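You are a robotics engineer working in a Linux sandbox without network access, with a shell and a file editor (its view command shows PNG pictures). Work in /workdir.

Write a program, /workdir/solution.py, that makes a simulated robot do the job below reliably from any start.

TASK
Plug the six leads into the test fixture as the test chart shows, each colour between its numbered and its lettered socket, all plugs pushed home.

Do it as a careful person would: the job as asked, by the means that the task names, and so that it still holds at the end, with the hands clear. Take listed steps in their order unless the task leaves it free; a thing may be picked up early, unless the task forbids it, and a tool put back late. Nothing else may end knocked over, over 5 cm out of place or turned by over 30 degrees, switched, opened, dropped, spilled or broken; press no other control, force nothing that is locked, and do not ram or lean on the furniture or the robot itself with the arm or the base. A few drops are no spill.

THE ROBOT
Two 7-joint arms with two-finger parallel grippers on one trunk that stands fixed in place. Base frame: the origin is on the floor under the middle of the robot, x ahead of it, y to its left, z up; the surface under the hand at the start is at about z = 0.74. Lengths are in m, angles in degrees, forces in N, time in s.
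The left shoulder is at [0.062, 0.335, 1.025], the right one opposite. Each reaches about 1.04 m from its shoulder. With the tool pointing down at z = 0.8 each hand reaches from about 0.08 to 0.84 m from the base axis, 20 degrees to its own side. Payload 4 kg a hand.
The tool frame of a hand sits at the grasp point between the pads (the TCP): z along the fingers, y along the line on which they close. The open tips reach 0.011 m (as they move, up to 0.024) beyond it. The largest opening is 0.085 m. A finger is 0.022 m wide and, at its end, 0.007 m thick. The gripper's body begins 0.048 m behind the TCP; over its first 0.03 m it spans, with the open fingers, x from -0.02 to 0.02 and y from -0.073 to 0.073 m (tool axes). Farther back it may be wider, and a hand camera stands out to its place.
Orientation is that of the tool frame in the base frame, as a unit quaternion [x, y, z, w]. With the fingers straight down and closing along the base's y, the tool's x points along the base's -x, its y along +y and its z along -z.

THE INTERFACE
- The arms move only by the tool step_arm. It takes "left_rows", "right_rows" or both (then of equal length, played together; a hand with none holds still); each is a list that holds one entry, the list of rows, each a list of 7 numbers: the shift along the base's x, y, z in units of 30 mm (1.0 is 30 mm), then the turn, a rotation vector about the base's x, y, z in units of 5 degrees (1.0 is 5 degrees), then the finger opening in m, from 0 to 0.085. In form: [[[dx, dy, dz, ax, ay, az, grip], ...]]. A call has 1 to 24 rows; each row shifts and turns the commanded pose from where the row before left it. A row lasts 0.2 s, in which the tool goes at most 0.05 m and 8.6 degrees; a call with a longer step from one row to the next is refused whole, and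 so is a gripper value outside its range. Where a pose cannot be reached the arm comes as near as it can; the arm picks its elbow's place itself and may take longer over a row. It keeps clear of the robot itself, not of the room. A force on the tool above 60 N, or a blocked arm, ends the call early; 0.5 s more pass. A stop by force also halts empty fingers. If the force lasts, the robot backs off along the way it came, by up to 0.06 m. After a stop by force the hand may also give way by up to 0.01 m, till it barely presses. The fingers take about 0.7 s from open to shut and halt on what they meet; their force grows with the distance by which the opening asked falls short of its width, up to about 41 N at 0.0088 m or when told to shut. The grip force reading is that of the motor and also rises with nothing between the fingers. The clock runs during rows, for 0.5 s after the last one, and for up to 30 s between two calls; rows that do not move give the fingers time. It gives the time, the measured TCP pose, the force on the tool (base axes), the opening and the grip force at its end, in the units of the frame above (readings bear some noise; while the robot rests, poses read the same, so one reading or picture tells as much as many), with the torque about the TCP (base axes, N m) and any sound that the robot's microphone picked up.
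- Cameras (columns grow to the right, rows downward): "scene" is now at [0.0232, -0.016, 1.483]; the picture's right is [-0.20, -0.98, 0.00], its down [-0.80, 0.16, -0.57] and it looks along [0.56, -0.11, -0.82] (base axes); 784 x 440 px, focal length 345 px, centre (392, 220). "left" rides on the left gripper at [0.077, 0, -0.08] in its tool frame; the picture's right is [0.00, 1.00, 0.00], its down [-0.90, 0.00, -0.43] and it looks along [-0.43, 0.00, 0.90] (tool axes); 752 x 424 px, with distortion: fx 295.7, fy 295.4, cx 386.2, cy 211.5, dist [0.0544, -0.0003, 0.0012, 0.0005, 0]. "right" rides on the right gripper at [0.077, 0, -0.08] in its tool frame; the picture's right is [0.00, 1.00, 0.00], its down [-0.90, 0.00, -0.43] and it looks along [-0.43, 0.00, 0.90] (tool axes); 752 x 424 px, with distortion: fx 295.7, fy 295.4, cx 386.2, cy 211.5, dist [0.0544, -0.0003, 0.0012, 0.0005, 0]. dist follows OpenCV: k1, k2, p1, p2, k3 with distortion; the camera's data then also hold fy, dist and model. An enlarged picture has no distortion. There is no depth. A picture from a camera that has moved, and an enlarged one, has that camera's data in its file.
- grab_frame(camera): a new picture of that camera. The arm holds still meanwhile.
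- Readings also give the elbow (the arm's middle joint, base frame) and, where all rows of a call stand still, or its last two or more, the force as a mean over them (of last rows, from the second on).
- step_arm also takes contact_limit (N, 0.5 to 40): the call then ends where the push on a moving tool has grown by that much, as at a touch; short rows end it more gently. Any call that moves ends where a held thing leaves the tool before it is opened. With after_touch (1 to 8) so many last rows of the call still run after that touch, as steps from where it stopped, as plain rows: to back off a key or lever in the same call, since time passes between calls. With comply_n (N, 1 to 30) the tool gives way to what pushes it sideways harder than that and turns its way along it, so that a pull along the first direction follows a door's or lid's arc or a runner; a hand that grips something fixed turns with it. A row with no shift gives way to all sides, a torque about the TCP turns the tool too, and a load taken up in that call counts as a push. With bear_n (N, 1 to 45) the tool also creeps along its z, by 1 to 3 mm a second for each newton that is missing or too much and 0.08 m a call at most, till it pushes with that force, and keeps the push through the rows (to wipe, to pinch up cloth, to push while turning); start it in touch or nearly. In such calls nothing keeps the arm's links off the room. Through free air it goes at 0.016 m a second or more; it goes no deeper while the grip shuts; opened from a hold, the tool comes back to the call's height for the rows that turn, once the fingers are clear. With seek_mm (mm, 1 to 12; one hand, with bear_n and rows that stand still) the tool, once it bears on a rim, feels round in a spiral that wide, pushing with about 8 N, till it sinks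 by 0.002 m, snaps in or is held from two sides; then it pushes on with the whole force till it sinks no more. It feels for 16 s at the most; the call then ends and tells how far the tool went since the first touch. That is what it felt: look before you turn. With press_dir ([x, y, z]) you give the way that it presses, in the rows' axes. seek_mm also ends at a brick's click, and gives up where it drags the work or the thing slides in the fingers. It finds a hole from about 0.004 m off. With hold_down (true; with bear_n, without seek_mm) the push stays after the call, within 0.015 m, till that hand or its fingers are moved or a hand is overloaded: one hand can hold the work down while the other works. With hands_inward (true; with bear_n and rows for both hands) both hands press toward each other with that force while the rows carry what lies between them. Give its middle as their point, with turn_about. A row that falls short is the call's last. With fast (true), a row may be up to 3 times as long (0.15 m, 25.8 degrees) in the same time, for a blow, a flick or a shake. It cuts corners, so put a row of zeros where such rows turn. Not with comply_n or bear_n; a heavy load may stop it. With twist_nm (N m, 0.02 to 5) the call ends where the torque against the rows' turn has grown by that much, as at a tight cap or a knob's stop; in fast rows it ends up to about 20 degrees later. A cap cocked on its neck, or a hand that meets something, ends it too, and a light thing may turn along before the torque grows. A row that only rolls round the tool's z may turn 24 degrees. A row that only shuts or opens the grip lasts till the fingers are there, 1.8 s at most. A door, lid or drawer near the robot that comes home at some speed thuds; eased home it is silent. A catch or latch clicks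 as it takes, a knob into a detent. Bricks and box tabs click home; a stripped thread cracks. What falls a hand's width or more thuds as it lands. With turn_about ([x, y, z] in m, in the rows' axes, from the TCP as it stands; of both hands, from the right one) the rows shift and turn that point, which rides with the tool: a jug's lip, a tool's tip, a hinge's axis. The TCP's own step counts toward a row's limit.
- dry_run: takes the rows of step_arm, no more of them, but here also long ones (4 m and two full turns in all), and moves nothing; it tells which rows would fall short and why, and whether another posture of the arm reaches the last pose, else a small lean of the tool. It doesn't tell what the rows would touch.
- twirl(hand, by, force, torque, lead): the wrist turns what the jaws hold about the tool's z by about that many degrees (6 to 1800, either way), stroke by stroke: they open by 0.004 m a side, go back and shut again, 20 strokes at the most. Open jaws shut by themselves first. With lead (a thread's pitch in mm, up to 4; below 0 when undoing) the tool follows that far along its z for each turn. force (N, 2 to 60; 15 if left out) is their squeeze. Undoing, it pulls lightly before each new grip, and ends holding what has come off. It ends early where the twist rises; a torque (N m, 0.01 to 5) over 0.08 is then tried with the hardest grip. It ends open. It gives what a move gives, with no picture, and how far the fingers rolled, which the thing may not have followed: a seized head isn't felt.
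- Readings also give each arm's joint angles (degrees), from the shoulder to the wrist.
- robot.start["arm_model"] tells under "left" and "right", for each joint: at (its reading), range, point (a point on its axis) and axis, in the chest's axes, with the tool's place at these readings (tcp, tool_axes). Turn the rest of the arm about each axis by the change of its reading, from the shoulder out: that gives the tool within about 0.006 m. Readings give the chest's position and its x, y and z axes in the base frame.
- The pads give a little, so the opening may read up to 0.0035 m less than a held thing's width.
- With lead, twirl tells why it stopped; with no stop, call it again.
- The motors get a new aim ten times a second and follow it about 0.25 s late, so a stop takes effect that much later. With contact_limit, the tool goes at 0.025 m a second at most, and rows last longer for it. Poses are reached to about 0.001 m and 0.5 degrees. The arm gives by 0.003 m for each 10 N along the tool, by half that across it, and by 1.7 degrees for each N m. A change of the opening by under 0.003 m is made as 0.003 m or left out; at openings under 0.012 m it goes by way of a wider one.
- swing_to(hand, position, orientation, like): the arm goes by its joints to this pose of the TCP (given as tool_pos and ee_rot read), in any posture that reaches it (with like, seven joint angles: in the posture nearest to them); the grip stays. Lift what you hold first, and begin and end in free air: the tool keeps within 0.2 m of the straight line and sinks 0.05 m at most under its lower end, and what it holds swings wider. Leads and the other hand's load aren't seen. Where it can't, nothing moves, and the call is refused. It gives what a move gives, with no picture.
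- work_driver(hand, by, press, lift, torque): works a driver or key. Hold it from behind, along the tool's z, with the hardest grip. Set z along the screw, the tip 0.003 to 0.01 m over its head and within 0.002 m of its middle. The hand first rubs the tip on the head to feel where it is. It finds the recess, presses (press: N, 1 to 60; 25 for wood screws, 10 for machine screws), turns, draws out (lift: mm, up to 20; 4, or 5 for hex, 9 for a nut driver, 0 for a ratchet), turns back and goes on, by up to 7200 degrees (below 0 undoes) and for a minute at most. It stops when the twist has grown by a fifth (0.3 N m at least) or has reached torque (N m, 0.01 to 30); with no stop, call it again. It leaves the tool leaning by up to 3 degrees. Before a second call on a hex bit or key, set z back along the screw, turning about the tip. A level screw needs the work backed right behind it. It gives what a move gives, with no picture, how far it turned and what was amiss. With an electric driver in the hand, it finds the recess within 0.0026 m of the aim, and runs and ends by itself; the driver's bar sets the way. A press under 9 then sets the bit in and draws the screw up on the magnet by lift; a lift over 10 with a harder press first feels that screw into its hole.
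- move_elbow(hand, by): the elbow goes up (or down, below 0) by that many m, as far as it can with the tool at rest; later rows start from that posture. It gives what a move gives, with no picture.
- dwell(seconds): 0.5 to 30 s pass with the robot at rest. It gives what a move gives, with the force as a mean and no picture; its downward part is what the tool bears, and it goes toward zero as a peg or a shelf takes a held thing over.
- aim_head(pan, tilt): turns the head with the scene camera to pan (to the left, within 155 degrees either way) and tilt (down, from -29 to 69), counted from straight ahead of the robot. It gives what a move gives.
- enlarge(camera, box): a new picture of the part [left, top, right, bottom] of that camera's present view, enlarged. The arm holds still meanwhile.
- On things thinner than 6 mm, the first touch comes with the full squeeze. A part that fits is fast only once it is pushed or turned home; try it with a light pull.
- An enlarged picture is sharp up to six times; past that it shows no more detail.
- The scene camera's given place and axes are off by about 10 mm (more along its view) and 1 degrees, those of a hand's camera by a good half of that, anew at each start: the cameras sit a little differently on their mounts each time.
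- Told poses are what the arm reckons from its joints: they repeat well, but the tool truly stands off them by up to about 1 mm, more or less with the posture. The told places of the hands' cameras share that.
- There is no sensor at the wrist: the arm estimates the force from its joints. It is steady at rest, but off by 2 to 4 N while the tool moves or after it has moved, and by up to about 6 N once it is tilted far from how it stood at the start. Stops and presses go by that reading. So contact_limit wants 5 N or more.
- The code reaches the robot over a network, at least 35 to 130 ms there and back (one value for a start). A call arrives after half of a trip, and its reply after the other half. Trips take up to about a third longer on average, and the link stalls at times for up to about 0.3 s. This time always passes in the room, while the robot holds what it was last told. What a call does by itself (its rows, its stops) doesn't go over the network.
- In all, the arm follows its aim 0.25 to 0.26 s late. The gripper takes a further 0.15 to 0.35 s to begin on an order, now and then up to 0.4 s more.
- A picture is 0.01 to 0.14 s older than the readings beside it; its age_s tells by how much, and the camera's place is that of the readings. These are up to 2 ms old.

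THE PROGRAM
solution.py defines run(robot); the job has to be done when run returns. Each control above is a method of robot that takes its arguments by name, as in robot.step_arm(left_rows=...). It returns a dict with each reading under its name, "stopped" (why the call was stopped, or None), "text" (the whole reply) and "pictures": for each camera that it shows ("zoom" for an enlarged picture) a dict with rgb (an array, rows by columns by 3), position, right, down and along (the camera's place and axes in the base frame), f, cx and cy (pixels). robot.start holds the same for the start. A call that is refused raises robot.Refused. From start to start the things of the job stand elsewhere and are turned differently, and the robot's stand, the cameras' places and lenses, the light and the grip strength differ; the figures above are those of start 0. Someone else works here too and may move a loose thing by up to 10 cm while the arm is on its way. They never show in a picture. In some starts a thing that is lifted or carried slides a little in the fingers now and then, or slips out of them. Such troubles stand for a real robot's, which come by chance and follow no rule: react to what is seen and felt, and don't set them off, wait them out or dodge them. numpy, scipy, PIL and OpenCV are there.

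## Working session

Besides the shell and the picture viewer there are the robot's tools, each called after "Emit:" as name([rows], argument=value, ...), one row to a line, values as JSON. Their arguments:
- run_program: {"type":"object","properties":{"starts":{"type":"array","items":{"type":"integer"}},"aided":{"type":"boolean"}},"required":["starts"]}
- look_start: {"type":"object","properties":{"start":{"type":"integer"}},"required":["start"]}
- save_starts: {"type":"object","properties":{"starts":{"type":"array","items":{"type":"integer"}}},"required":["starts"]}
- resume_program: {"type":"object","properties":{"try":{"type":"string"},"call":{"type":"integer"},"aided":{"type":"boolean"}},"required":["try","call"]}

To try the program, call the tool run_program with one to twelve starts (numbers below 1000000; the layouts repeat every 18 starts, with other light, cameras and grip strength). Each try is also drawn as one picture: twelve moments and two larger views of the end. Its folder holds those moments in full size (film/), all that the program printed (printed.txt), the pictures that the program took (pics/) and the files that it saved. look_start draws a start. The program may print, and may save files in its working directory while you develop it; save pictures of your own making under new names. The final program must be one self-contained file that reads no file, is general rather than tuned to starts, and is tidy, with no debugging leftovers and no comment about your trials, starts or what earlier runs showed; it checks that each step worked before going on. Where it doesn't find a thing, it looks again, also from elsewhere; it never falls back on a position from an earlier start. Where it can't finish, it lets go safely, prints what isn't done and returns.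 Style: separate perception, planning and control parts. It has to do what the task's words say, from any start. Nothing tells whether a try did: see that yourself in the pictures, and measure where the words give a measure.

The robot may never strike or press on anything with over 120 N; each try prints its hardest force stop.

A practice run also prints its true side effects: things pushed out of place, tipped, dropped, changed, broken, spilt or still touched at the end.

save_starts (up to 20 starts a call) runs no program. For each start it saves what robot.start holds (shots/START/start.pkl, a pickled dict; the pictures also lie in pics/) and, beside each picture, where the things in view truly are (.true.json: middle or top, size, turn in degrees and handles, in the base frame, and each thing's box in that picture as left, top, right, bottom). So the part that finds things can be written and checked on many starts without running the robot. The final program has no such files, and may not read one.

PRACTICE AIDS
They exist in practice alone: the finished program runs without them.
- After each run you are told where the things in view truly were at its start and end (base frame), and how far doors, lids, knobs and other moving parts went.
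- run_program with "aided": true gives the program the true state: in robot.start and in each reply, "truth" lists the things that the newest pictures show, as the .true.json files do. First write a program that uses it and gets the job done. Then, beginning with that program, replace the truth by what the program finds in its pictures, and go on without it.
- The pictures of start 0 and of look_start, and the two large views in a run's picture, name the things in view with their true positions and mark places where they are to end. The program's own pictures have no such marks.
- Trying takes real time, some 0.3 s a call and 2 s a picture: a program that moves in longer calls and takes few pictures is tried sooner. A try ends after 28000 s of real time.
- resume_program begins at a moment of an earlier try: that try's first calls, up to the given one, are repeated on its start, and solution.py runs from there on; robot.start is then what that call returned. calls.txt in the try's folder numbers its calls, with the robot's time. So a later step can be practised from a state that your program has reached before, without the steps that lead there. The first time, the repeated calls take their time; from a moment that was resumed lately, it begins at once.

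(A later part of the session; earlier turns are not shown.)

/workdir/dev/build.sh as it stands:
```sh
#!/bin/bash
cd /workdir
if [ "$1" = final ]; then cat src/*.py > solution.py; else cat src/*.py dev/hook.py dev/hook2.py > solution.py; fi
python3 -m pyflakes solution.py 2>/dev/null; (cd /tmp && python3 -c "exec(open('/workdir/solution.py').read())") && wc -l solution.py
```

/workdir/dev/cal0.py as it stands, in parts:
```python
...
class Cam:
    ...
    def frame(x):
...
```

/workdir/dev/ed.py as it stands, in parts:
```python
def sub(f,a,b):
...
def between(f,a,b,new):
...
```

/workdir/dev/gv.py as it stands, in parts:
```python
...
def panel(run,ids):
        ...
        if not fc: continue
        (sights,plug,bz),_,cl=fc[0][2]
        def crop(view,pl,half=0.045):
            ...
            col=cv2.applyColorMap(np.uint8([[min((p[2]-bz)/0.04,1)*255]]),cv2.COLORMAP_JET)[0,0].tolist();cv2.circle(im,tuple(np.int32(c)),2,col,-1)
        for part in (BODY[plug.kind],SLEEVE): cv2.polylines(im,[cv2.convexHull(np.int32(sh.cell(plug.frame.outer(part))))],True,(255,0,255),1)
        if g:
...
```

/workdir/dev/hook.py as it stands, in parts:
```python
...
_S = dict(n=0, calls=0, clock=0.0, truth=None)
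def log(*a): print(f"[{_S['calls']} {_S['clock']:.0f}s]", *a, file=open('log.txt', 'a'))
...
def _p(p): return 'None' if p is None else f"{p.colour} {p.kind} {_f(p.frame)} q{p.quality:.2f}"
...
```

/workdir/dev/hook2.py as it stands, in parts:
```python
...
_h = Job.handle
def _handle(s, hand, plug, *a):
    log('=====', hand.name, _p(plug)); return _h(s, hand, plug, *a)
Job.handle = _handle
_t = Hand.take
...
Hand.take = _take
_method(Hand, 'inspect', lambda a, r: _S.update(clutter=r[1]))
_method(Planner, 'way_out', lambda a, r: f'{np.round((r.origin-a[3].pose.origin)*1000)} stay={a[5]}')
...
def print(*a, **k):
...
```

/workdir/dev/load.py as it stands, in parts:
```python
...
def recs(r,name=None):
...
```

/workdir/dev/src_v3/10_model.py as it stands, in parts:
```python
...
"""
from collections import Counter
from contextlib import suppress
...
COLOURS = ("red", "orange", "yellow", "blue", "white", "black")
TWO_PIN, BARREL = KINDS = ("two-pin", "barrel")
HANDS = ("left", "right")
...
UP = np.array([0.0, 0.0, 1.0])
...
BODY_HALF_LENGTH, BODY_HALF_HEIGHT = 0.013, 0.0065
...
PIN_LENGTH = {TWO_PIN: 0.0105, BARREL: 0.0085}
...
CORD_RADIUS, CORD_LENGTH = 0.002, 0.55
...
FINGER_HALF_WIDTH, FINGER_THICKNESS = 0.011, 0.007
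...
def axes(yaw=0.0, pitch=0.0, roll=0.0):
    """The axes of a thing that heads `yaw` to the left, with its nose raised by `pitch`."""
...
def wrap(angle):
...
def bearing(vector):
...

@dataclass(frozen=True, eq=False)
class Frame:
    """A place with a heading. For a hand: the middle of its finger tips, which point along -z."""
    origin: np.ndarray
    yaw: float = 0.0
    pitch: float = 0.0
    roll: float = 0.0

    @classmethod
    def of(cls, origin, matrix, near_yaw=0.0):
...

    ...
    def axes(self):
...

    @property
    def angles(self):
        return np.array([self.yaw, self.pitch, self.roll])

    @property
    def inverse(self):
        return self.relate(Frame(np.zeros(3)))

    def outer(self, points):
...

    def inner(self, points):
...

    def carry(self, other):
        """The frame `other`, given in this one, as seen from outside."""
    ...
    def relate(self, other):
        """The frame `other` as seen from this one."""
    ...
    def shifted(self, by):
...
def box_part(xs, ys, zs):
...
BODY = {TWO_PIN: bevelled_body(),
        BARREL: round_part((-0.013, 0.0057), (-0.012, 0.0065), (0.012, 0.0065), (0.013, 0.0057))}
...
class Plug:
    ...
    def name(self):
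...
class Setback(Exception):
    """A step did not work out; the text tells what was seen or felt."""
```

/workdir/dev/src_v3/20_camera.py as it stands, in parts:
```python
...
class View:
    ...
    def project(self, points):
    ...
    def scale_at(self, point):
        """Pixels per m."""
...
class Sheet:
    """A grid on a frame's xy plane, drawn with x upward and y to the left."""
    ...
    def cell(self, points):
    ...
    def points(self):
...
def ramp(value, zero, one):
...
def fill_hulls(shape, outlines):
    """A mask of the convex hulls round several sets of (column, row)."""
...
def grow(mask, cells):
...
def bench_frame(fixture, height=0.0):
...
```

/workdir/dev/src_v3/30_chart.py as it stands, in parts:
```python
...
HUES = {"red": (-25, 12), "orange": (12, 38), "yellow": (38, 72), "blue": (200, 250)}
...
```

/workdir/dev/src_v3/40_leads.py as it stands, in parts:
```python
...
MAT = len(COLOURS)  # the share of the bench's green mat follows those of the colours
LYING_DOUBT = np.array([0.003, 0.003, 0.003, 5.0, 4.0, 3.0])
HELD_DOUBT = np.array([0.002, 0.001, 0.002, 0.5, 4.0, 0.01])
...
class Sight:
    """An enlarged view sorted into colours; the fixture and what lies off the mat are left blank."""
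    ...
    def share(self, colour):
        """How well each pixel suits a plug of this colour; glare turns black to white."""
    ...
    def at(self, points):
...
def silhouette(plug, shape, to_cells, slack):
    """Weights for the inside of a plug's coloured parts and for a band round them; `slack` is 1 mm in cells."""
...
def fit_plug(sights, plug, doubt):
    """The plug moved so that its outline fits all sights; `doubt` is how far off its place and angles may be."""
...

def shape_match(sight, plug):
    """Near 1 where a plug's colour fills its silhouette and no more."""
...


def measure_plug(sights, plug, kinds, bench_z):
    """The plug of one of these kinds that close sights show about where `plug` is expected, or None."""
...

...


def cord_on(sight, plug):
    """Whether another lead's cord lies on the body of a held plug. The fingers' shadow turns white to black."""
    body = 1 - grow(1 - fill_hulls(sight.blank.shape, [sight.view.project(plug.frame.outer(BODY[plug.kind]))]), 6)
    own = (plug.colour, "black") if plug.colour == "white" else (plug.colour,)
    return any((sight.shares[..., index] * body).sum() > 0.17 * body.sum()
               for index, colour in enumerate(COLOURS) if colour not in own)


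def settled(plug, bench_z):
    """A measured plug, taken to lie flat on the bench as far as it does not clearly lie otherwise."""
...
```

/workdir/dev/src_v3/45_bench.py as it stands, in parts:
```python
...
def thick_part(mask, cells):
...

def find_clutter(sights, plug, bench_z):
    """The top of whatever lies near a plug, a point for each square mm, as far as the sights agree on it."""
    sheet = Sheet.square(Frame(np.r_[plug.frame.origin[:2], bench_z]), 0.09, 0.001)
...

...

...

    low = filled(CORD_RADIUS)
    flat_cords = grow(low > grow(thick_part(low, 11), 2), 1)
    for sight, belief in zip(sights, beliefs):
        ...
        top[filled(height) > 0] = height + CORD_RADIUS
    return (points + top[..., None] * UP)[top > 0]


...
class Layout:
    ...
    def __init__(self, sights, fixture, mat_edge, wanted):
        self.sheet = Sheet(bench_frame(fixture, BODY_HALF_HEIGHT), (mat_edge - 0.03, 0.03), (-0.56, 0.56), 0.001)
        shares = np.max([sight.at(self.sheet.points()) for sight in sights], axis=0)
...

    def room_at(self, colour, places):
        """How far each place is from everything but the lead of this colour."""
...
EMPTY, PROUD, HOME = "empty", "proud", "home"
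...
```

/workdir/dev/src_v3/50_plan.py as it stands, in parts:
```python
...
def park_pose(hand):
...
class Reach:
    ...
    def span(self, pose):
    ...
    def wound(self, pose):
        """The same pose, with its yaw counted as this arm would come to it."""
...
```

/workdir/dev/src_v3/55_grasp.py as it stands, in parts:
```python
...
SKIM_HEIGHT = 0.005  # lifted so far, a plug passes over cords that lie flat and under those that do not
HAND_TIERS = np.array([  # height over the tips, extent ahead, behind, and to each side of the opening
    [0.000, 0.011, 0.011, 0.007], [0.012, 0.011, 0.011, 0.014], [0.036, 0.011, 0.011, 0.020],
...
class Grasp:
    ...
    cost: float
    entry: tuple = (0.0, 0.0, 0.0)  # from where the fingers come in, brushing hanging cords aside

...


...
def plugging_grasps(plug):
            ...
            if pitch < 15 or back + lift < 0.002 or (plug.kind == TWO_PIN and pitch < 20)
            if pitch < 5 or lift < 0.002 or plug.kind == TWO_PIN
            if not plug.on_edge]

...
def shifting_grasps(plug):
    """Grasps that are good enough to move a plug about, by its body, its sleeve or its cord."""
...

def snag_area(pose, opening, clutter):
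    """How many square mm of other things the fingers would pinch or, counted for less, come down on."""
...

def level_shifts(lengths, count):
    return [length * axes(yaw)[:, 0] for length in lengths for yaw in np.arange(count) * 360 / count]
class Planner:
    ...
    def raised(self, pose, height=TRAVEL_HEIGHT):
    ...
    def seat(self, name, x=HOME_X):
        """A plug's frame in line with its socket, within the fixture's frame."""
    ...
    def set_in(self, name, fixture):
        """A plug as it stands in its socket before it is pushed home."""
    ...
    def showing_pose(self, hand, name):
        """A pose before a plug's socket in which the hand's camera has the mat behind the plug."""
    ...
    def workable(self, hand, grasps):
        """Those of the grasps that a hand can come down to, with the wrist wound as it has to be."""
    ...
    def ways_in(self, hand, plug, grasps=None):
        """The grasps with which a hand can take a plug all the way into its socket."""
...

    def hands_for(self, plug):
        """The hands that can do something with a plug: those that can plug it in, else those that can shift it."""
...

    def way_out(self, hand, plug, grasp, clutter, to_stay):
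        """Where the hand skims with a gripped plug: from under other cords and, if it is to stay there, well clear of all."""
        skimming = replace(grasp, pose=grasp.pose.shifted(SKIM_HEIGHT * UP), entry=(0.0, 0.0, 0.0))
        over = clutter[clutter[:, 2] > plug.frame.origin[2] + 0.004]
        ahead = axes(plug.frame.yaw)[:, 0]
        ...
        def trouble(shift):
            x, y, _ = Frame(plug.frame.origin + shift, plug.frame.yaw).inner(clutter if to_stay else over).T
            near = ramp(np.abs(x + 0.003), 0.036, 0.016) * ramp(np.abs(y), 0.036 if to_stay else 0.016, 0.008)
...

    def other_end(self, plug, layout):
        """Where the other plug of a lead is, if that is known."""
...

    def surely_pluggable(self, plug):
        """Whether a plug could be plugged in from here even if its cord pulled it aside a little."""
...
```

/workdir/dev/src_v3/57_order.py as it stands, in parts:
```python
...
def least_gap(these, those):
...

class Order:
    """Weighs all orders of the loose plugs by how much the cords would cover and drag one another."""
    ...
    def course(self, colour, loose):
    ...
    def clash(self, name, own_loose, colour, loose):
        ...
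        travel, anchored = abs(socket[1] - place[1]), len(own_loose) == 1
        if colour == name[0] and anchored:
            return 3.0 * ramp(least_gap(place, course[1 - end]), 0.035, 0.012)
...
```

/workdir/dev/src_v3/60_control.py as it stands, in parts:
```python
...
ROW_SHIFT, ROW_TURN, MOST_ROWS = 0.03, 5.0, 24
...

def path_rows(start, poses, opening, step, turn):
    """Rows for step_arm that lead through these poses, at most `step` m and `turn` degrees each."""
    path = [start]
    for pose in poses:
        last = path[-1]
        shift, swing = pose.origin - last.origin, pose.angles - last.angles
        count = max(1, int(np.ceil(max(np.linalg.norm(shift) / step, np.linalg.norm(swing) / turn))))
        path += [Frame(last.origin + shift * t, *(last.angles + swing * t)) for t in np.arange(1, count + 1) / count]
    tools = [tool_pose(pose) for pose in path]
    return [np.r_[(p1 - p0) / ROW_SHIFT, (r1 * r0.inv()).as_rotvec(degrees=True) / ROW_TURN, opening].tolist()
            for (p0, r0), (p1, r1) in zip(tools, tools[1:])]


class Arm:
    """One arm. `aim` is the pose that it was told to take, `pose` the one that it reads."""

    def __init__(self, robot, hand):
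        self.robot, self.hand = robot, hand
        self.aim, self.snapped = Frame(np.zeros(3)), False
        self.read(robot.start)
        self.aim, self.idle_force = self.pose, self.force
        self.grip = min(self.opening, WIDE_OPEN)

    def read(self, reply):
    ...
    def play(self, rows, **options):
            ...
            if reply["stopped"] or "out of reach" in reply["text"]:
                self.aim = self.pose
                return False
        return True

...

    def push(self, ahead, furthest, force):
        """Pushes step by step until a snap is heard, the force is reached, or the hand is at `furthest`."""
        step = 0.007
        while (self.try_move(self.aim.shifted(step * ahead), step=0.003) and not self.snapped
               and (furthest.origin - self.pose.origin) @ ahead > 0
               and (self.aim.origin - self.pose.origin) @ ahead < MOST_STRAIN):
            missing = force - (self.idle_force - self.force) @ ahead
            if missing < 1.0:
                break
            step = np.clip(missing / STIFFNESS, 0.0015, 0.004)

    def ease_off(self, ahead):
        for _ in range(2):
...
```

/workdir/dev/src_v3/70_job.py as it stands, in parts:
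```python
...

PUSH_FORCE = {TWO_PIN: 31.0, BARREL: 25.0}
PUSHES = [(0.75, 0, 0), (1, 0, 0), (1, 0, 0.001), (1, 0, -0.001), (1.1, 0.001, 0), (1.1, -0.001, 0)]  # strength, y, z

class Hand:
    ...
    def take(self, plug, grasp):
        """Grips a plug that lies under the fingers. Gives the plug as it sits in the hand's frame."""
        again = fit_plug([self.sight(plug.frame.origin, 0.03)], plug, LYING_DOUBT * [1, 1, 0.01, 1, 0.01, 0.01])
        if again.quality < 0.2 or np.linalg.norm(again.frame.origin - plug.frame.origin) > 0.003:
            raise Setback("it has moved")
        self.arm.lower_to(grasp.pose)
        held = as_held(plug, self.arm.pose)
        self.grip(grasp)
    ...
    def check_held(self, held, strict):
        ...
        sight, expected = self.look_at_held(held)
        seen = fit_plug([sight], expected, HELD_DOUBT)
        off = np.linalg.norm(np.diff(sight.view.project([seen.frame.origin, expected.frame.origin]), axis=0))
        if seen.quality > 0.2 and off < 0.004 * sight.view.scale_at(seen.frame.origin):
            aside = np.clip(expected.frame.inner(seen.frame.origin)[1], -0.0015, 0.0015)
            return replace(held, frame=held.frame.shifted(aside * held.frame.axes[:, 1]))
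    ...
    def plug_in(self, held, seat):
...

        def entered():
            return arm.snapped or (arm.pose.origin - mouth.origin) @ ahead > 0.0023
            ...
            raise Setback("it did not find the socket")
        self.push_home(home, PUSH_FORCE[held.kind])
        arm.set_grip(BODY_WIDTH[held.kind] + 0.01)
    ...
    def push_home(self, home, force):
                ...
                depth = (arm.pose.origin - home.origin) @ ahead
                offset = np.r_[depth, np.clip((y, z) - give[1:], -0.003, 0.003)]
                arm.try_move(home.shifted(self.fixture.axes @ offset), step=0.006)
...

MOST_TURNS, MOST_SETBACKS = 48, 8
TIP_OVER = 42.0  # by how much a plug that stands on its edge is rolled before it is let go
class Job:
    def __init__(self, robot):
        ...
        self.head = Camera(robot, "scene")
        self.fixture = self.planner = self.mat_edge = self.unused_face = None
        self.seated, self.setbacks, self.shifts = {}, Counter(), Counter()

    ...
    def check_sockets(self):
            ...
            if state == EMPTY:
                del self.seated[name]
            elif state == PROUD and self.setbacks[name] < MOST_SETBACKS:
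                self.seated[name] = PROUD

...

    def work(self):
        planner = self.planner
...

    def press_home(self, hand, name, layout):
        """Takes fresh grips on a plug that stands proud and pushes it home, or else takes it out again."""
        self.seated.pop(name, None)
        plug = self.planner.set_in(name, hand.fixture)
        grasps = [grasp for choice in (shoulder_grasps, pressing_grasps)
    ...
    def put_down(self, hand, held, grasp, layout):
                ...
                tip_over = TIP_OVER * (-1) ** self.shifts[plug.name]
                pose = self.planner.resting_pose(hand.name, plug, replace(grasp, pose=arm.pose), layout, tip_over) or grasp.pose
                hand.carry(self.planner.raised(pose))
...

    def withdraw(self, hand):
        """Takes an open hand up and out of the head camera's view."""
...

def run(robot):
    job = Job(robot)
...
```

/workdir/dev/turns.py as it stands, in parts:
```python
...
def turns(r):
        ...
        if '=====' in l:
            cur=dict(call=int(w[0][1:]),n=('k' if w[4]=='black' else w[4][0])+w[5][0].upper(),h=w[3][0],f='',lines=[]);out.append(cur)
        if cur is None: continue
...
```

```bash
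cd /workdir && cat dev/ed.py && cat > /tmp/e1.py <<'E'
exec(open('/workdir/dev/ed.py').read())
# ---- model
sub('10_model','''    @property
    def on_edge(self):''','''    @property
    def partner(self):
        """The name of the plug at the lead's other end."""
        return self.colour, KINDS[self.kind == TWO_PIN]

    @property
    def on_edge(self):''')
# ---- leads
between('40_leads','def shape_match(','def measure_plug(','''def shape_match(sight, plug, strict=True):
    """Near 1 where a plug's colour fills its silhouette and, if `strict`, no more."""
    slack = round(0.001 * sight.view.scale_at(plug.frame.origin))
    inside, band = silhouette(plug, sight.blank.shape, sight.view.project, slack)
    filled = (inside * (sight.share(plug.colour) - 1.5 * sight.shares[..., MAT])).sum()
    return (filled - strict * (band * sight.shares[..., COLOURS.index(plug.colour)]).sum()) / max(inside.sum(), 1)


def confirm_plug(sight, plug, doubt, tolerance):
    """The plug as a single sight shows it between the fingers; None unless that is about where it is expected."""
    seen = fit_plug([sight], plug, doubt)
    off = np.linalg.norm(np.diff(sight.view.project([seen.frame.origin, plug.frame.origin]), axis=0))
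    in_place = off < tolerance * sight.view.scale_at(seen.frame.origin) and shape_match(sight, seen, strict=False) > 0.25
    return seen if in_place else None


''')
between('40_leads','def cord_on(','def settled(','''def cord_on(sight, plug):
    """Whether another lead's cord lies on the body of a held plug. White and black may be mere glare and shadow."""
    body = 1 - grow(1 - fill_hulls(sight.blank.shape, [sight.view.project(plug.frame.outer(BODY[plug.kind]))]), 6)
    return any((sight.share(colour) * body).sum() > 0.17 * body.sum() for colour in HUES if colour != plug.colour)


''')
# ---- bench
sub('45_bench','''def find_clutter(sights, plug, bench_z):
    """The top of whatever lies near a plug, a point for each square mm, as far as the sights agree on it."""''','''@dataclass(frozen=True, eq=False)
class Clutter:
    """What lies near a plug, as a point for each square mm."""
    tops: np.ndarray  # of everything
    solids: np.ndarray  # the tops of other plugs, which do not give way under a finger


def find_clutter(sights, plug, bench_z):
    """Whatever lies near a plug, as far as the sights agree on it."""''')
sub('45_bench','''    low = filled(CORD_RADIUS)
''','''    low, solid = filled(CORD_RADIUS), thick_part(filled(BODY_HALF_HEIGHT), 9)
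''')
sub('45_bench','''    return (points + top[..., None] * UP)[top > 0]''','''    return Clutter((points + top[..., None] * UP)[top > 0], points[solid > 0] + 2 * BODY_HALF_HEIGHT * UP)''')
sub('45_bench','''        self.sheet = Sheet(bench_frame(fixture, BODY_HALF_HEIGHT), (mat_edge''','''        self.mat_edge = mat_edge
        self.sheet = Sheet(bench_frame(fixture, BODY_HALF_HEIGHT), (mat_edge''')
# ---- grasp
sub('55_grasp','''# from where the fingers come in, brushing hanging cords aside''','''# from where the fingers come in, brushing aside what they meet''')
sub('55_grasp','''            if pitch < 5 or lift < 0.002 or plug.kind == TWO_PIN
''','''            if pitch < 5 or (lift < 0.002 and pitch < 20) or plug.kind == TWO_PIN
''')
between('55_grasp','def snag_area(','def level_shifts(','''def snag_area(pose, opening, tops):
    """How many square mm of other things the fingers would pinch or, counted for less, come down on."""
    x, y, z = Frame(pose.origin, pose.yaw).inner(tops).T
    slope = np.tan(np.radians(pose.pitch))
    lean = np.minimum(z, 0.035) * slope
    met = ((np.abs(x + lean / 2) < FINGER_HALF_WIDTH + 0.001 + np.abs(lean) / 2) & (z > x * slope)
           & (np.abs(y) < opening / 2 + FINGER_THICKNESS + 0.001))
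    trodden = (np.abs(y) > opening / 2 + 0.001) & (z < 0.004)
    return (met * np.where(trodden, 0.25, 1.0)).sum()


def hand_meets(pose, opening, points, margin=0.003):
    """How many of these points lie within the hand."""
    x, y, z = pose.inner(points).T
    ahead, behind, aside = (np.interp(z + margin, HAND_TIERS[:, 0], extent) + margin for extent in HAND_TIERS.T[1:])
    return ((z > -margin) & (x < ahead) & (x > -behind) & (np.abs(y) < opening / 2 + aside)).sum()


def hindrance(grasp, clutter):
    """The snag area of a grasp, with the way in that it takes."""
    def descent(pose, tops):
        return snag_area(pose, grasp.opening, tops) + 4 * hand_meets(pose, grasp.opening, clutter.solids, 0.0)

    landing = descent(grasp.landing, clutter.tops)
    if not any(grasp.entry):
        return landing
    if grasp.entry[2] < OVER_THE_PLUG:
        return landing + 0.02 * sum(snag_area(grasp.pose.shifted(t * np.array(grasp.entry)), grasp.opening, clutter.tops)
                                    for t in (0.0, 0.5))
    return landing + descent(grasp.pose, clutter.tops[clutter.tops[:, 2] < grasp.landing.origin[2] + 0.011])


def entries(grasp):
    """A grasp as reached from any side over the plug's top, or low along the plug so that the fingers plough their way."""
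    high = [(shift + OVER_THE_PLUG * UP, 8) for shift in level_shifts((0.012, 0.024, 0.036), 8)]
    low = [(axes(grasp.pose.yaw) @ shift + 0.001 * UP, 10) for shift in level_shifts((0.014, 0.024, 0.034, 0.044), 2)]
    return [replace(grasp, entry=tuple(entry), cost=grasp.cost + cost + 200 * np.hypot(*entry[:2])) for entry, cost in high + low]


''')
sub('55_grasp','''HAND_TIERS = np.array(''','''OVER_THE_PLUG = 0.0135
HAND_TIERS = np.array(''')
between('55_grasp','    def hands_for(','    def way_out(','''    def hands_for(self, plug, only_shifting=False):
        """The hands that can do something with a plug: those that can plug it in, else those that can shift it."""
        def strain(hand, *frames):
            return sum(np.linalg.norm(self.reach[hand].span(frame)) for frame in frames)

        able = [hand for hand in HANDS if not only_shifting and any(self.ways_in(hand, plug))]
        if able:
            return sorted(able, key=lambda hand: strain(hand, plug.frame, self.fixture.carry(self.seat(plug.name))))
        level = Frame(plug.frame.origin, plug.frame.yaw)
        strains = {hand: strain(hand, level) + abs(self.reach[hand].wound(level).yaw) / 600
                   for hand in HANDS if any(self.workable(hand, shifting_grasps(plug)))}
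        return [hand for hand in sorted(strains, key=strains.get) if strains[hand] < min(strains.values()) + 0.15]

    def freest(self, hand, grasps, clutter, tried):
        """The grasp that other things hinder least and that is unlike those `tried` in vain; None if there is none."""
        def trouble(grasp):
            alike = sum(np.linalg.norm([grasp.pose.origin - old.pose.origin, grasp.landing.origin - old.landing.origin]) < 0.012
                        for old in tried)
            return grasp.cost + hindrance(grasp, clutter) + 12 * alike

        grasps = list(grasps)
        if all(trouble(grasp) > grasp.cost + 5 for grasp in grasps):
            grasps += [entering for grasp in grasps for entering in entries(grasp)]
        return next(self.workable(hand, sorted(grasps, key=trouble)), None)

''')
sub('55_grasp','''        over = clutter[clutter[:, 2] > plug''','''        over = clutter.tops[clutter.tops[:, 2] > plug''')
sub('55_grasp','''.inner(clutter if to_stay else over).T''','''.inner(clutter.tops if to_stay else over).T''')
between('55_grasp','    def other_end(','    def surely_pluggable(','''    def overlap(self, plug, places):
        """How far a plug at these places would lie on the wrong side of its partner's socket."""
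        own, other = (self.seat(name).origin[1] for name in (plug.name, plug.partner))
        return (self.fixture.inner(places)[..., 1] - other) * np.sign(other - own)

    def in_the_way(self, plug, layout):
        """Whether a plug's partner would have to cross it, and there is room to lay it out of the way."""
        if self.overlap(plug, plug.frame.origin) < CROSSING:
            return False
        place = next(self.resting_places(plug, layout)).origin
        return self.overlap(plug, place) < 0 and layout.room_at(plug.colour, [place])[0] > 0.02

    def resting_places(self, plug, layout, least_move=0.0):
        """Frames for laying a plug down, the freest and nearest first, each heading as the cord will trail there."""
        anchored = plug.partner in self.seated
        places = self.bench.outer(box_part(np.arange(layout.mat_edge + 0.05, -0.085, 0.01), np.arange(-0.42, 0.42, 0.01),
                                           (BODY_HALF_HEIGHT,)))
        trails = (places - plug.frame.outer([-CORD_LENGTH / (4 if anchored else 2), 0, 0])) * (1, 1, 0)
        trails /= np.linalg.norm(trails, axis=1, keepdims=True)
        moves = np.linalg.norm((places - plug.frame.origin)[:, :2], axis=1)
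        cost = (moves + 5 * np.maximum(least_move - moves, 0)
                + 0.3 * np.linalg.norm(places - self.fixture.outer(self.seat(plug.name, -0.11).origin), axis=1))
        for back, wanted, weight in ((0.0, 0.04, 15), (0.04, 0.02, 8), (0.08, 0.015, 6), (0.12, 0.015, 4)):
            cost -= weight * np.minimum(layout.room_at(plug.colour, places - back * trails), wanted)
        if anchored or plug.partner in layout.plugs:
            other = self.fixture.outer(self.seat(plug.partner).origin) if anchored else layout.plugs[plug.partner].frame.origin
            apart = np.linalg.norm(places - other, axis=1)
            cost += 3 * np.maximum(apart - 0.75 * CORD_LENGTH, 0) + 10 * np.maximum(0.06 - apart, 0)
        cost += 10 * np.maximum(self.overlap(plug, places) + 0.07, 0)
        return (Frame(places[index], bearing(trails[index])) for index in np.argsort(cost))

    def resting_pose(self, hand, plug, grasp, places, tip_over):
        """The hand pose that lays a held plug on the first of these places from which it can be plugged in.

        A plug that stands on its edge is rolled by `tip_over`, so that it falls flat.
        """
        hold = plug.frame.relate(grasp.pose)
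        fallback = None
        for place in places:
            trailing = wrap(place.yaw - self.fixture.yaw)
            for most in (80, 60, 40, 20, 0):
                laid = Frame(place.origin, self.fixture.yaw + np.clip(trailing, -most, most))
                pose = replace(laid, roll=(90 + tip_over) * plug.on_edge).carry(hold)
                laying = next(self.workable(hand, [replace(grasp, pose=pose, entry=(0.0, 0.0, 0.0))]), None)
                if laying and abs(laying.pose.yaw - grasp.pose.yaw - (laid.yaw - wrap(plug.frame.yaw))) < 90:
                    fallback = fallback or laying.pose
                    if self.surely_pluggable(replace(plug, frame=replace(laid, yaw=laid.yaw + 0.7 * wrap(place.yaw - laid.yaw)))):
                        return laying.pose
                    break
        return fallback

''')
sub('55_grasp','''OVER_THE_PLUG = 0.0135
''','''OVER_THE_PLUG = 0.0135
CROSSING = 0.05  # a plug that passes its partner by more than this twists the lead into a loop
''')
# ---- control
between('60_control','def path_rows(','class Arm:','''def path_rows(start, poses, opening, step, turn):
    """Rows for step_arm that lead through these poses, at most `step` m and `turn` degrees each.

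    How the hand leans is blended apart from its yaw, so that the wrist does not swing out as it turns.
    """
    def state(pose):
        return np.r_[pose.origin, pose.yaw, Rotation.from_matrix(pose.axes @ axes(-pose.yaw)).as_rotvec(degrees=True)]

    path = [state(start)]
    for pose in poses:
        change = state(pose) - path[-1]
        count = max(1, int(np.ceil(max(np.linalg.norm(change[:3]) / step, np.linalg.norm(change[3:]) / turn))))
        path += list(np.linspace(path[-1], state(pose), count + 1)[1:])
    tools = [tool_pose(Frame.of(at[:3], Rotation.from_rotvec(at[4:], degrees=True).as_matrix() @ axes(at[3]))) for at in path]
    rows = []
    for (p0, r0), (p1, r1) in zip(tools, tools[1:]):
        row = np.r_[(p1 - p0) / ROW_SHIFT, (r1 * r0.inv()).as_rotvec(degrees=True) / ROW_TURN]
        parts = 1 + int(np.linalg.norm(row[3:]) * ROW_TURN > 1.02 * turn or np.linalg.norm(row[:3]) * ROW_SHIFT > step + 0.0019)
        rows += [[*(row / parts).tolist(), opening]] * parts
    return rows


''')
between('60_control','    def push(','    def ease_off(','''    def push(self, ahead, furthest, force):
        """Pushes step by step until a snap is heard, the force is reached, or the hand is at `furthest` or off its line."""
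        longest = 0.007
        while not self.snapped and (self.aim.origin - self.pose.origin) @ ahead < MOST_STRAIN:
            missing, way = force - (self.idle_force - self.force) @ ahead, furthest.origin - self.pose.origin
            if missing < 1.0 or way @ ahead <= 0 or (np.linalg.norm(np.cross(way, ahead)) > 0.004 and missing < force - 15):
                break
            if not self.try_move(self.aim.shifted(np.clip(missing / STIFFNESS, 0.0015, longest) * ahead), step=0.003):
                break
            longest = 0.004

''')
sub('60_control','''            self.aim = self.pose
            self.try_move(pose.shifted(0.015 * UP), pose, step=0.005, contact_limit=TOUCH)''','''            self.aim = self.pose
            above = pose.shifted(min(self.pose.origin[2] - pose.origin[2], 0.015) * UP)
            self.try_move(above, pose, step=0.005, contact_limit=TOUCH)''')
E
python3 /tmp/e1.py
```

```text
def sub(f,a,b):
    f='/workdir/'+f;s=open(f).read(); assert s.count(a)==1,(f,a,s.count(a)); open(f,'w').write(s.replace(a,b))
def between(f,a,b,new):
    f='/workdir/'+f;s=open(f).read(); assert s.count(a)==1,(f,a,s.count(a)); i=s.index(a); j=s.index(b,i+1) if b else len(s); open(f,'w').write(s[:i]+new+s[j:])Traceback (most recent call last):
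  File "/tmp/e1.py", line 3, in <module>
    sub('10_model','''    @property
    ~~~^^^^^^^^^^^^^^^^^^^^^^^^^^^^
        def on_edge(self):''','''    @property
        ^^^^^^^^^^^^^^^^^^^^^^^^^^^^^^^^^^^^^^
    ...<4 lines>...
        @property
        ^^^^^^^^^
        def on_edge(self):''')
        ^^^^^^^^^^^^^^^^^^^^^^
  File "<string>", line 2, in sub
FileNotFoundError: [Errno 2] No such file or directory: '/workdir/10_model'
```

```bash
cd /workdir && sed -i "s#f='/workdir/'+f;#f='/workdir/'+(f if '/' in f else f'src/{f}.py');#" dev/ed.py && python3 /tmp/e1.py && cat > /tmp/e2.py <<'E'
exec(open('/workdir/dev/ed.py').read())
between('60_control','''        count = max(1, int(np.ceil(max(np.linalg.norm(change[:3])''','class Arm:','''        count = max(1, np.linalg.norm(change[:3]) / step, (abs(change[3]) + np.linalg.norm(change[4:])) / turn)
        path += list(np.linspace(path[-1], state(pose), int(np.ceil(count)) + 1)[1:])
    tools = [tool_pose(Frame.of(at[:3], Rotation.from_rotvec(at[4:], degrees=True).as_matrix() @ axes(at[3]))) for at in path]
    return [np.r_[(p1 - p0) / ROW_SHIFT, (r1 * r0.inv()).as_rotvec(degrees=True) / ROW_TURN, opening].tolist()
            for (p0, r0), (p1, r1) in zip(tools, tools[1:])]


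''')
# ---- order
between('57_order','''        if colour == name[0] and anchored:''','''    def trouble(''','''        partner = name[0], KINDS[1 - end]
        side = np.sign(self.sockets[partner][1] - socket[1])
        twisted = 0.0 if anchored else ramp((socket[1] - self.places[partner][1]) * side, 0.0, 1.5 * CROSSING)
        if colour == name[0] and anchored:
            return cover(place, course[1 - end]) * ramp((self.sockets[partner][1] - place[1]) * -side, 1.5 * CROSSING, 0.0)
        if colour == name[0]:
            return 1.5 * twisted + 5.0 * ramp(np.linalg.norm(socket - others[0]), 0.65 * CORD_LENGTH, 0.85 * CORD_LENGTH)
        crossing = least_gap(cord, course) < 0.008
        trouble = 0.3 * sum((other[1] - place[1]) * (other[1] - socket[1]) < 0 for other in others)
        trouble += 5.0 * crossing * len(others) * travel
        if loose:
            laid_aside = socket + (-0.56 * CORD_LENGTH, 0.08 * side)  # where the partner is to wait
            trouble += 3.0 * twisted ** 2 * ramp(least_gap(laid_aside, course), 0.08, 0.04)
        if len(loose) < 2:
            trouble += cover(place, course) + crossing * (0.06 + travel) * (2 if anchored else 6)
        if not anchored:
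            trouble += 2.0 * sum(least_gap(other, cord) < 0.02 for other in others)
        return trouble

''')
sub('57_order','''class Order:''','''def cover(place, course):
    """How much a cord hinders the fingers at a place; less so near its socket, where it still hangs high."""
    lying = course[course[..., 0] < -0.09]
    return sum(2.0 * ramp(least_gap(place, part), 0.04, 0.012) for part in (course, lying) if part.size)


class Order:''')
# ---- job
sub('70_job','''PUSH_FORCE = {TWO_PIN: 31.0, BARREL: 25.0}
PUSHES = [(0.75, 0, 0)''','''SET_IN_FORCE, PUSH_FORCE = 16.0, {TWO_PIN: 31.0, BARREL: 25.0}
PUSHES = [(0.8, 0, 0)''')
between('70_job','''        again = fit_plug([self.sight''','''        self.arm.lower_to(grasp.pose)
        held''','''        if not confirm_plug(self.sight(plug.frame.origin, 0.03), plug, LYING_DOUBT * [1, 1, 1, 1, 0.01, 0.01], 0.003):
            raise Setback("it has moved")
''')
between('70_job','''        seen = fit_plug([sight], expected, HELD_DOUBT)''','''            aside = np.clip''','''        seen = confirm_plug(sight, expected, HELD_DOUBT, 0.004)
        if seen:
''')
between('70_job','''        def entered():''','''        self.push_home(home, PUSH''','''        def entered(depth):
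            return arm.snapped or (arm.pose.origin - mouth.origin) @ ahead > depth

        self.carry(mouth.shifted(0.035 * UP - 0.007 * ahead), mouth.shifted(-0.007 * ahead))
        off = arm.aim.origin - arm.pose.origin
        arm.snapped, arm.idle_force = False, arm.force
        arm.try_move(mouth.shifted(0.008 * ahead + off * ramp(np.abs(off), 0.0004, 0.001)), step=0.003)
        arm.push(ahead, home, SET_IN_FORCE)
        if not entered(0.3 * PIN_LENGTH[held.kind]):
            arm.ease_off(ahead)
            arm.hold_still(6, bear_n=14, seek_mm=5, press_dir=ahead.tolist())
            arm.aim = arm.pose
            found = self.fixture.axes.T @ (arm.pose.origin - home.origin) * (0, 1, 1)
            home = home.shifted(self.fixture.axes @ found * ramp(np.linalg.norm(found), 0.0005, 0.002))
        if not entered(0.0023):
            raise Setback("it did not find the socket")
''')
sub('70_job','np.clip((y, z) - give[1:], -0.003, 0.003)','np.clip((y, z) - give[1:], -0.0024, 0.0024)')
sub('70_job','MOST_TURNS, MOST_SETBACKS = 48, 8','MOST_TURNS, MOST_SETBACKS = 60, 12')
sub('70_job','''        self.seated, self.setbacks, self.shifts = {}, Counter(), Counter()''','''        self.seated, self.setbacks, self.shifts, self.tried = {}, Counter(), Counter(), defaultdict(list)''')
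sub('10_model','from collections import Counter','from collections import Counter, defaultdict')
between('70_job','''    def work(self):''','''    def press_home(self, hand, name''','''    def next_plug(self, layout):
        """The plug to deal with next, and whether it is only to be laid out of its partner's way."""
        order = Order(self.planner, layout.plugs)
        proud = [self.planner.set_in(name, self.fixture) for name, state in self.seated.items() if state == PROUD]
        loose = sorted(layout.plugs.values(), key=lambda plug: order.trouble(plug.name) + max(self.setbacks[plug.name] - 1, 0))
        plug = next((plug for plug in proud + loose if self.setbacks[plug.name] < MOST_SETBACKS), None)
        other = layout.plugs.get(plug.partner) if plug in loose else None
        if other and self.attempts(other) < 4 and self.planner.in_the_way(other, layout):
            return other, True
        return plug, False

    def attempts(self, plug):
        return self.setbacks[plug.name] + self.shifts[plug.name]

    def work(self):
        for _ in range(MOST_TURNS):
            self.check_sockets()
            layout = self.survey()
            plug, aside = self.next_plug(layout)
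            if plug is None:
                return
            try:
                if plug.name in self.seated:
                    self.press_home(self.choose_hand(plug, False), plug.name, layout)
                else:
                    self.handle(plug, layout, aside)
            except (Setback, self.robot.Refused) as setback:
                print(f"{plug.colour} {plug.kind} plug: {setback}")
                self.setbacks[plug.name] += 1
            self.withdraw()

    def choose_hand(self, plug, aside):
        """The hand for a plug: the one at work if that will do, else by turns after setbacks."""
        names = self.planner.hands_for(plug, aside)
        if not (self.at_work and self.at_work.name in names):
            if self.at_work and not names:
                raise Setback("there is no way to take it")
            self.withdraw()
            names = names or [HANDS[int(plug.frame.origin[1] < 0)]]
            self.at_work = self.hands[names[self.setbacks[plug.name] % len(names)]]
        return self.at_work

    def inspect(self, plug, aside):
        """Looks at a plug from close by, and again with the other hand if that one turns out to suit it better."""
        kinds = [kind for kind in KINDS if (plug.colour, kind) not in self.seated]
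        hand = self.choose_hand(plug, aside)
        plug, clutter = hand.inspect(plug, kinds)
        if self.choose_hand(plug, aside) is not hand:
            plug, clutter = self.at_work.inspect(plug, kinds)
        return self.at_work, plug, clutter

    def handle(self, plug, layout, aside):
        """Plugs a plug in, or else moves it to where that can be done."""
        planner = self.planner
        hand, plug, clutter = self.inspect(plug, aside)
        attempts, tried = self.attempts(plug), self.tried[plug.name]
        grasp = None if aside else planner.freest(hand.name, planner.ways_in(hand.name, plug), clutter, tried)
        direct = grasp is not None and hindrance(grasp, clutter) < 14 + 6 * attempts and attempts % 5 < 4
        only_hemmed_in = grasp is not None and not direct and attempts % 5 < 3
        if not direct:
            grasp = planner.freest(hand.name, planner.workable(hand.name, shifting_grasps(plug)), clutter, tried)
            self.setbacks[plug.name] += self.shifts[plug.name] > 1
            self.shifts[plug.name] += 1
        if grasp is None:
            raise Setback("there is no way to take it")
        tried.append(grasp)
        drawn = planner.way_out(hand.name, plug, grasp, clutter, only_hemmed_in)
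        hand.approach(grasp, planner.raised(grasp.landing))
        held = hand.take(plug, grasp)
        try:
            hand.carry(grasp.pose.shifted(SKIM_HEIGHT * UP), drawn)
            if not only_hemmed_in:
                hand.carry(planner.raised(drawn))
            if only_hemmed_in or (attempts < 6 and cord_on(*hand.look_at_held(held))):
                hand.lay_down(drawn.shifted(-SKIM_HEIGHT * UP), grasp.opening)
            elif direct:
                hand.carry(planner.showing_pose(hand.name, plug.name))
                snapped = hand.plug_in(hand.check_held(held, attempts < 4), planner.seat(plug.name))
                self.seated[plug.name] = HOME if snapped else PROUD
        finally:
            if hand.arm.grip == 0:
                self.put_down(hand, held, grasp, layout)
        if self.seated.get(plug.name) == PROUD:
            self.press_home(hand, plug.name, layout)

''')
sub('70_job','''                pose = self.planner.resting_pose(hand.name, plug, replace(grasp, pose=arm.pose), layout, tip_over) or grasp.pose''','''                places = self.planner.resting_places(plug, layout, 0.05 * np.clip(self.shifts[plug.name] - 1, 0, 3))
                pose = self.planner.resting_pose(hand.name, plug, replace(grasp, pose=arm.pose), places, tip_over) or grasp.pose''')
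between('70_job','''    def withdraw(self, hand):''','''def run(''','''    def withdraw(self):
        """Takes the hand at work up and out of the head camera's view."""
        hand, self.at_work = self.at_work, None
        if hand is None:
            return
        arm = hand.arm
        arm.aim = arm.pose
        if self.planner.bench.inner(arm.pose.origin)[2] < 0.16:
            back = -0.004 * self.fixture.axes[:, 0]
            arm.try_move(arm.pose.shifted(0.03 * UP + back), self.planner.raised(arm.pose.shifted(4 * back), 0.2))
        arm.try_move(park_pose(hand.name), step=0.046, turn=8.4)
        hand.park()


''')
sub('70_job','self.fixture = self.planner = self.mat_edge = self.unused_face = None','self.fixture = self.planner = self.mat_edge = self.unused_face = self.at_work = None')
E
python3 /tmp/e2.py; sed -n '/    def obstacles/,/    def hands_for/p' src/55_grasp.py | head -5
```

```text
    def obstacles(self):
        """Points of the fixture and of the seated plugs, with the space under them."""
        ys = np.arange(-FIXTURE_HALF_WIDTH - 0.02, FIXTURE_HALF_WIDTH + 0.021, 0.006)
        parts = [box_part((0.0,), ys, np.arange(0.0, FIXTURE_HEIGHT + 0.005, 0.008)),
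                 box_part(np.arange(0.0, FIXTURE_DEPTH, 0.015), ys[::3], (0.06, FIXTURE_HEIGHT + 0.005))]
```

```bash
cd /workdir && cat > /tmp/e3.py <<'E'
exec(open('/workdir/dev/ed.py').read())
sub('70_job','self.press_home(self.choose_hand(plug, False), plug.name, layout)','self.press_home(plug.name, layout)')
sub('70_job','            self.press_home(hand, plug.name, layout)','            self.press_home(plug.name, layout)')
sub('70_job','''    def press_home(self, hand, name, layout):''','''    def press_home(self, name, layout):''')
sub('70_job','''        self.seated.pop(name, None)
        plug = self.planner.set_in(name, hand.fixture)''','''        del self.seated[name]
        hand = self.choose_hand(self.planner.set_in(name, self.fixture))
        plug = self.planner.set_in(name, hand.fixture)''')
between('70_job','''    def choose_hand(''','''    def inspect(self, plug, aside)''','''    def choose_hand(self, plug, aside=False):
        """The hand for a plug: the one at work if that will do; after setbacks they take turns."""
        names = self.planner.hands_for(plug, aside)
        if not (self.at_work and self.at_work.name in names):
            self.withdraw()
            self.at_work = self.hands[names[self.setbacks[plug.name] % len(names)]]
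        return self.at_work

''')
sub('55_grasp','''        strains = {hand: strain(hand, level) + abs(self.reach[hand].wound(level).yaw) / 600
                   for hand in HANDS if any(self.workable(hand, shifting_grasps(plug)))}''','''        strains = {hand: strain(hand, level) + abs(self.reach[hand].wound(level).yaw) / 600
                   - any(self.workable(hand, shifting_grasps(plug))) for hand in HANDS}''')
sub('55_grasp','those that can plug it in, else those that can shift it.','those that can plug it in, else those best placed to shift it.')
sub('57_order','ramp((self.sockets[partner][1] - place[1]) * -side,','ramp((place[1] - self.sockets[partner][1]) * side,')
between('dev/hook2.py','def _handle(s, hand','Job.handle =','''def _handle(s, plug, layout, aside):
    log('=====', 'aside' if aside else 'plain', _p(plug)); return _h(s, plug, layout, aside)
''')
sub('dev/hook2.py',"lambda a, r: _S.update(clutter=r[1]))","lambda a, r: _S.update(clutter=r[1]) or a[0].name)")
sub('dev/turns.py',"f='',lines","f='A'*(w[3]=='aside'),lines")
sub('dev/gv.py',"(sights,plug,bz),_,cl=fc[0][2]","(sights,plug,bz),_,cl=fc[0][2];so=getattr(cl,'solids',np.zeros((0,3)));cl=getattr(cl,'tops',cl)")
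sub('dev/gv.py',"        for part in (BODY","        for c in sh.cell(so): cv2.circle(im,tuple(np.int32(c)),0,(0,0,0),-1)\n        for part in (BODY")
E
python3 /tmp/e3.py && dev/build.sh && python3 dev/t_plan.py
cat > dev/t_conf.py <<'E'
exec(open('/workdir/dev/load.py').read())
for s in sys.argv[2:]:
    r=f'{sys.argv[1]}_start{s}';fx=None;out=[];n1=0
    for n,c,o,T in recs(r,'layout,fit_plug,cord_on'):
        if n=='layout': fx=o[1];continue
        if n=='cord_on':
            (si,p),_,res=o
            if res and cord_on(Sight(si.view,fx),p): out.append(f'TRAP{c}')
            continue
        (S,p,d),k,res=o
        if len(S)!=1: continue
        held=d[3]<1;n1+=1
        if res.quality>0.7 and np.linalg.norm(res.frame.origin-p.frame.origin)<0.002: continue
        si=Sight(S[0].view,fx)
        seen=confirm_plug(si,p,HELD_DOUBT if held else LYING_DOUBT*[1,1,1,1,.01,.01],0.004 if held else 0.003)
        out.append(f"{c}{'h' if held else ''}:{p.colour[:4]}{p.kind[0]} {res.quality:.2f}>"+(f'{shape_match(si,seen,False):.2f}' if seen else 'NONE'))
    print(s,n1,*out,sep=' | ')
E
python3 dev/t_conf.py 014 1 3 4 5 7 9 12 0
```

```text
1938 solution.py
0 20.5 oT wT yT yB kB oB^(21) kT^ bB wB^(25) rT rB bT^(7) 0.4s
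1 13.3 wT oT yT kT oB^^ kB yB^^ bB wB^(25) rT rB! bT 0.4s
2 14.6 yB oB wT oT yT^(6) kT(20) bB wB^ rT bT^ kB rB 0.4s
3 15.8 oT wT yT kT oB^^ kB yB^^ bB wB^(23) rT rB bT 0.3s
4 14.9 kB oB wT oT kT^ yT^^ wB yB^^(30) bB rT rB bT 0.3s
5 15.6 kB oB wT oT yT^ yB^ kT^(22) bB(18) wB^ rT! bT^ rB! 0.4s
6 14.4 yB oB wT kT(25) kB oT wB rT rB yT^^^^(19) bB bT 0.5s
7 20.9 kB oB oT kT^ yB^^ wB wT yT^^^(7) bB(11) rT bT^ rB! 0.4s
8 15.3 kB wT yT yB oB^ oT^ kT^ bB wB^(12) rT rB bT 0.4s
9 14.7 wT yT kB yB oB^ wB^(27) kT(24) oT^^ bB rT! rB! bT(29) 0.4s
10 13.3 yB oB! oT^ wB wT yT^^ kB kT^(15) bB rT rB! bT 0.3s
11 15.2 kB yB^ wT oB oT yT^^(6) kT^ bB wB^ rT rB bT 0.4s
12 18.8 kB wT oT yT kT oB^^(23) yB^ bB wB^(5) rT rB! bT 0.4s
13 21.0 kB oB wT yB^ kT oT^ bB wB rT rB yT^^^^(5) bT 0.4s
14 18.2 wT yT yB kT kB oB! oT^^(12) bB wB^(14) rT rB bT 0.4s
15 14.0 wT oT yT kB yB kT bB oB^^(15) wB^(18) rT rB bT 0.4s
16 14.6 kB oB oT kT^ wT bB yT^^ yB^^ wB^(21) rT rB bT 0.4s
1 | 40 | 153h:yellt 0.80>0.96 | 437:yellb 0.66>0.72 | 459:yellb 0.56>0.73 | 487h:whitb 0.58>0.92 | 660h:blacb 0.18>0.97 | 692h:blacb 0.20>0.95 | 723:blact 0.64>0.77 | 749:blact 0.68>NONE | 801h:blact 0.55>0.91 | 838:yellb -0.20>NONE
3 | 42 | 218:yellb 0.31>0.37 | TRAP223 | 246:yellb 0.52>0.57 | 274:yellb 0.63>0.70 | 302:yellb 0.60>0.66 | 330:yellb 0.53>0.57 | 358:yellb 0.58>0.64 | 386:yellb 0.54>0.60 | 414:yellb 0.51>0.56 | 442:yellb 0.57>0.61 | 470:yellb 0.65>0.67 | 477h:yellb 0.70>0.85 | 510h:whitb 0.68>0.77 | 545h:redt 0.87>0.98 | 581h:blact 0.44>1.00 | 615h:blacb 0.26>0.97 | 674h:redb 0.84>0.96 | 704:blueb 0.70>0.81 | 726:blueb 0.63>0.73 | 770:blueb 0.57>0.70 | 952:bluet 0.94>0.99 | 972:bluet 0.93>0.99
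4 | 30 | 235h:blacb 0.29>0.83 | 390h:blact 0.58>0.93 | 502h:whitb 0.65>0.88 | 696:bluet 0.97>1.00 | 716:bluet 0.93>1.00
5 | 38 | 259:yellb 0.66>0.72 | 343:yellb 0.58>0.63 | 371:yellb 0.54>0.56 | 399:yellb 0.51>0.55 | 427:yellb 0.61>0.67 | 468h:blacb 0.21>0.98 | 518:blact 0.59>0.86 | 555h:blact 0.61>0.90 | 589h:oranb 0.66>0.90 | 623h:whitb 0.58>0.83
7 | 38 | 225h:blact 0.48>1.00 | 484h:whitb 0.66>0.78 | 563:blacb 0.59>0.86 | 598h:blacb 0.09>0.89 | 630h:blacb 0.19>0.94 | 655:blacb 0.65>0.76 | 662h:blacb 0.09>0.93 | 694h:blacb 0.15>0.95
9 | 42 | 82h:whitt 0.68>0.96 | 241h:blacb 0.55>0.89 | 430:blact 0.32>0.49 | 491:blact 0.68>0.88 | 519:blact 0.69>0.91 | 549:blact 0.83>0.88 | 632h:whitb 0.47>0.91 | 974:blact 0.74>0.81 | 994:blact 0.65>0.82 | 1018:blact 0.21>0.37
12 | 37 | 192h:oranb 0.62>0.83 | 232h:yellb 0.69>0.89 | 265h:blacb 0.66>0.94 | 291:blact 0.55>0.91 | 328h:blact 0.54>0.90 | 355:blueb 0.69>0.77 | 392:whitb 0.93>NONE | 420h:whitb 0.57>0.71 | 446:bluet 0.47>0.49 | 474:bluet 0.51>0.51 | 502:bluet 0.33>0.33 | 530:bluet 0.53>0.53 | 558:bluet 0.52>0.52 | 586:bluet 0.50>0.50 | 614:bluet 0.50>0.50 | 642:bluet 0.26>0.28 | 670:bluet 0.50>0.50 | 723:bluet 0.66>0.65 | 751:bluet 0.90>0.90
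0 | 31 | 112h:orant 0.77>0.99 | 183h:yellt 0.56>0.71 | 222h:yellb 0.63>0.83 | 290h:oranb 0.66>0.89 | 316:blact 0.46>0.79 | 373h:blact 0.52>1.00 | 440h:whitb 0.68>0.88 | 536h:blacb 0.32>0.83 | 675h:redb 0.73>0.95
```

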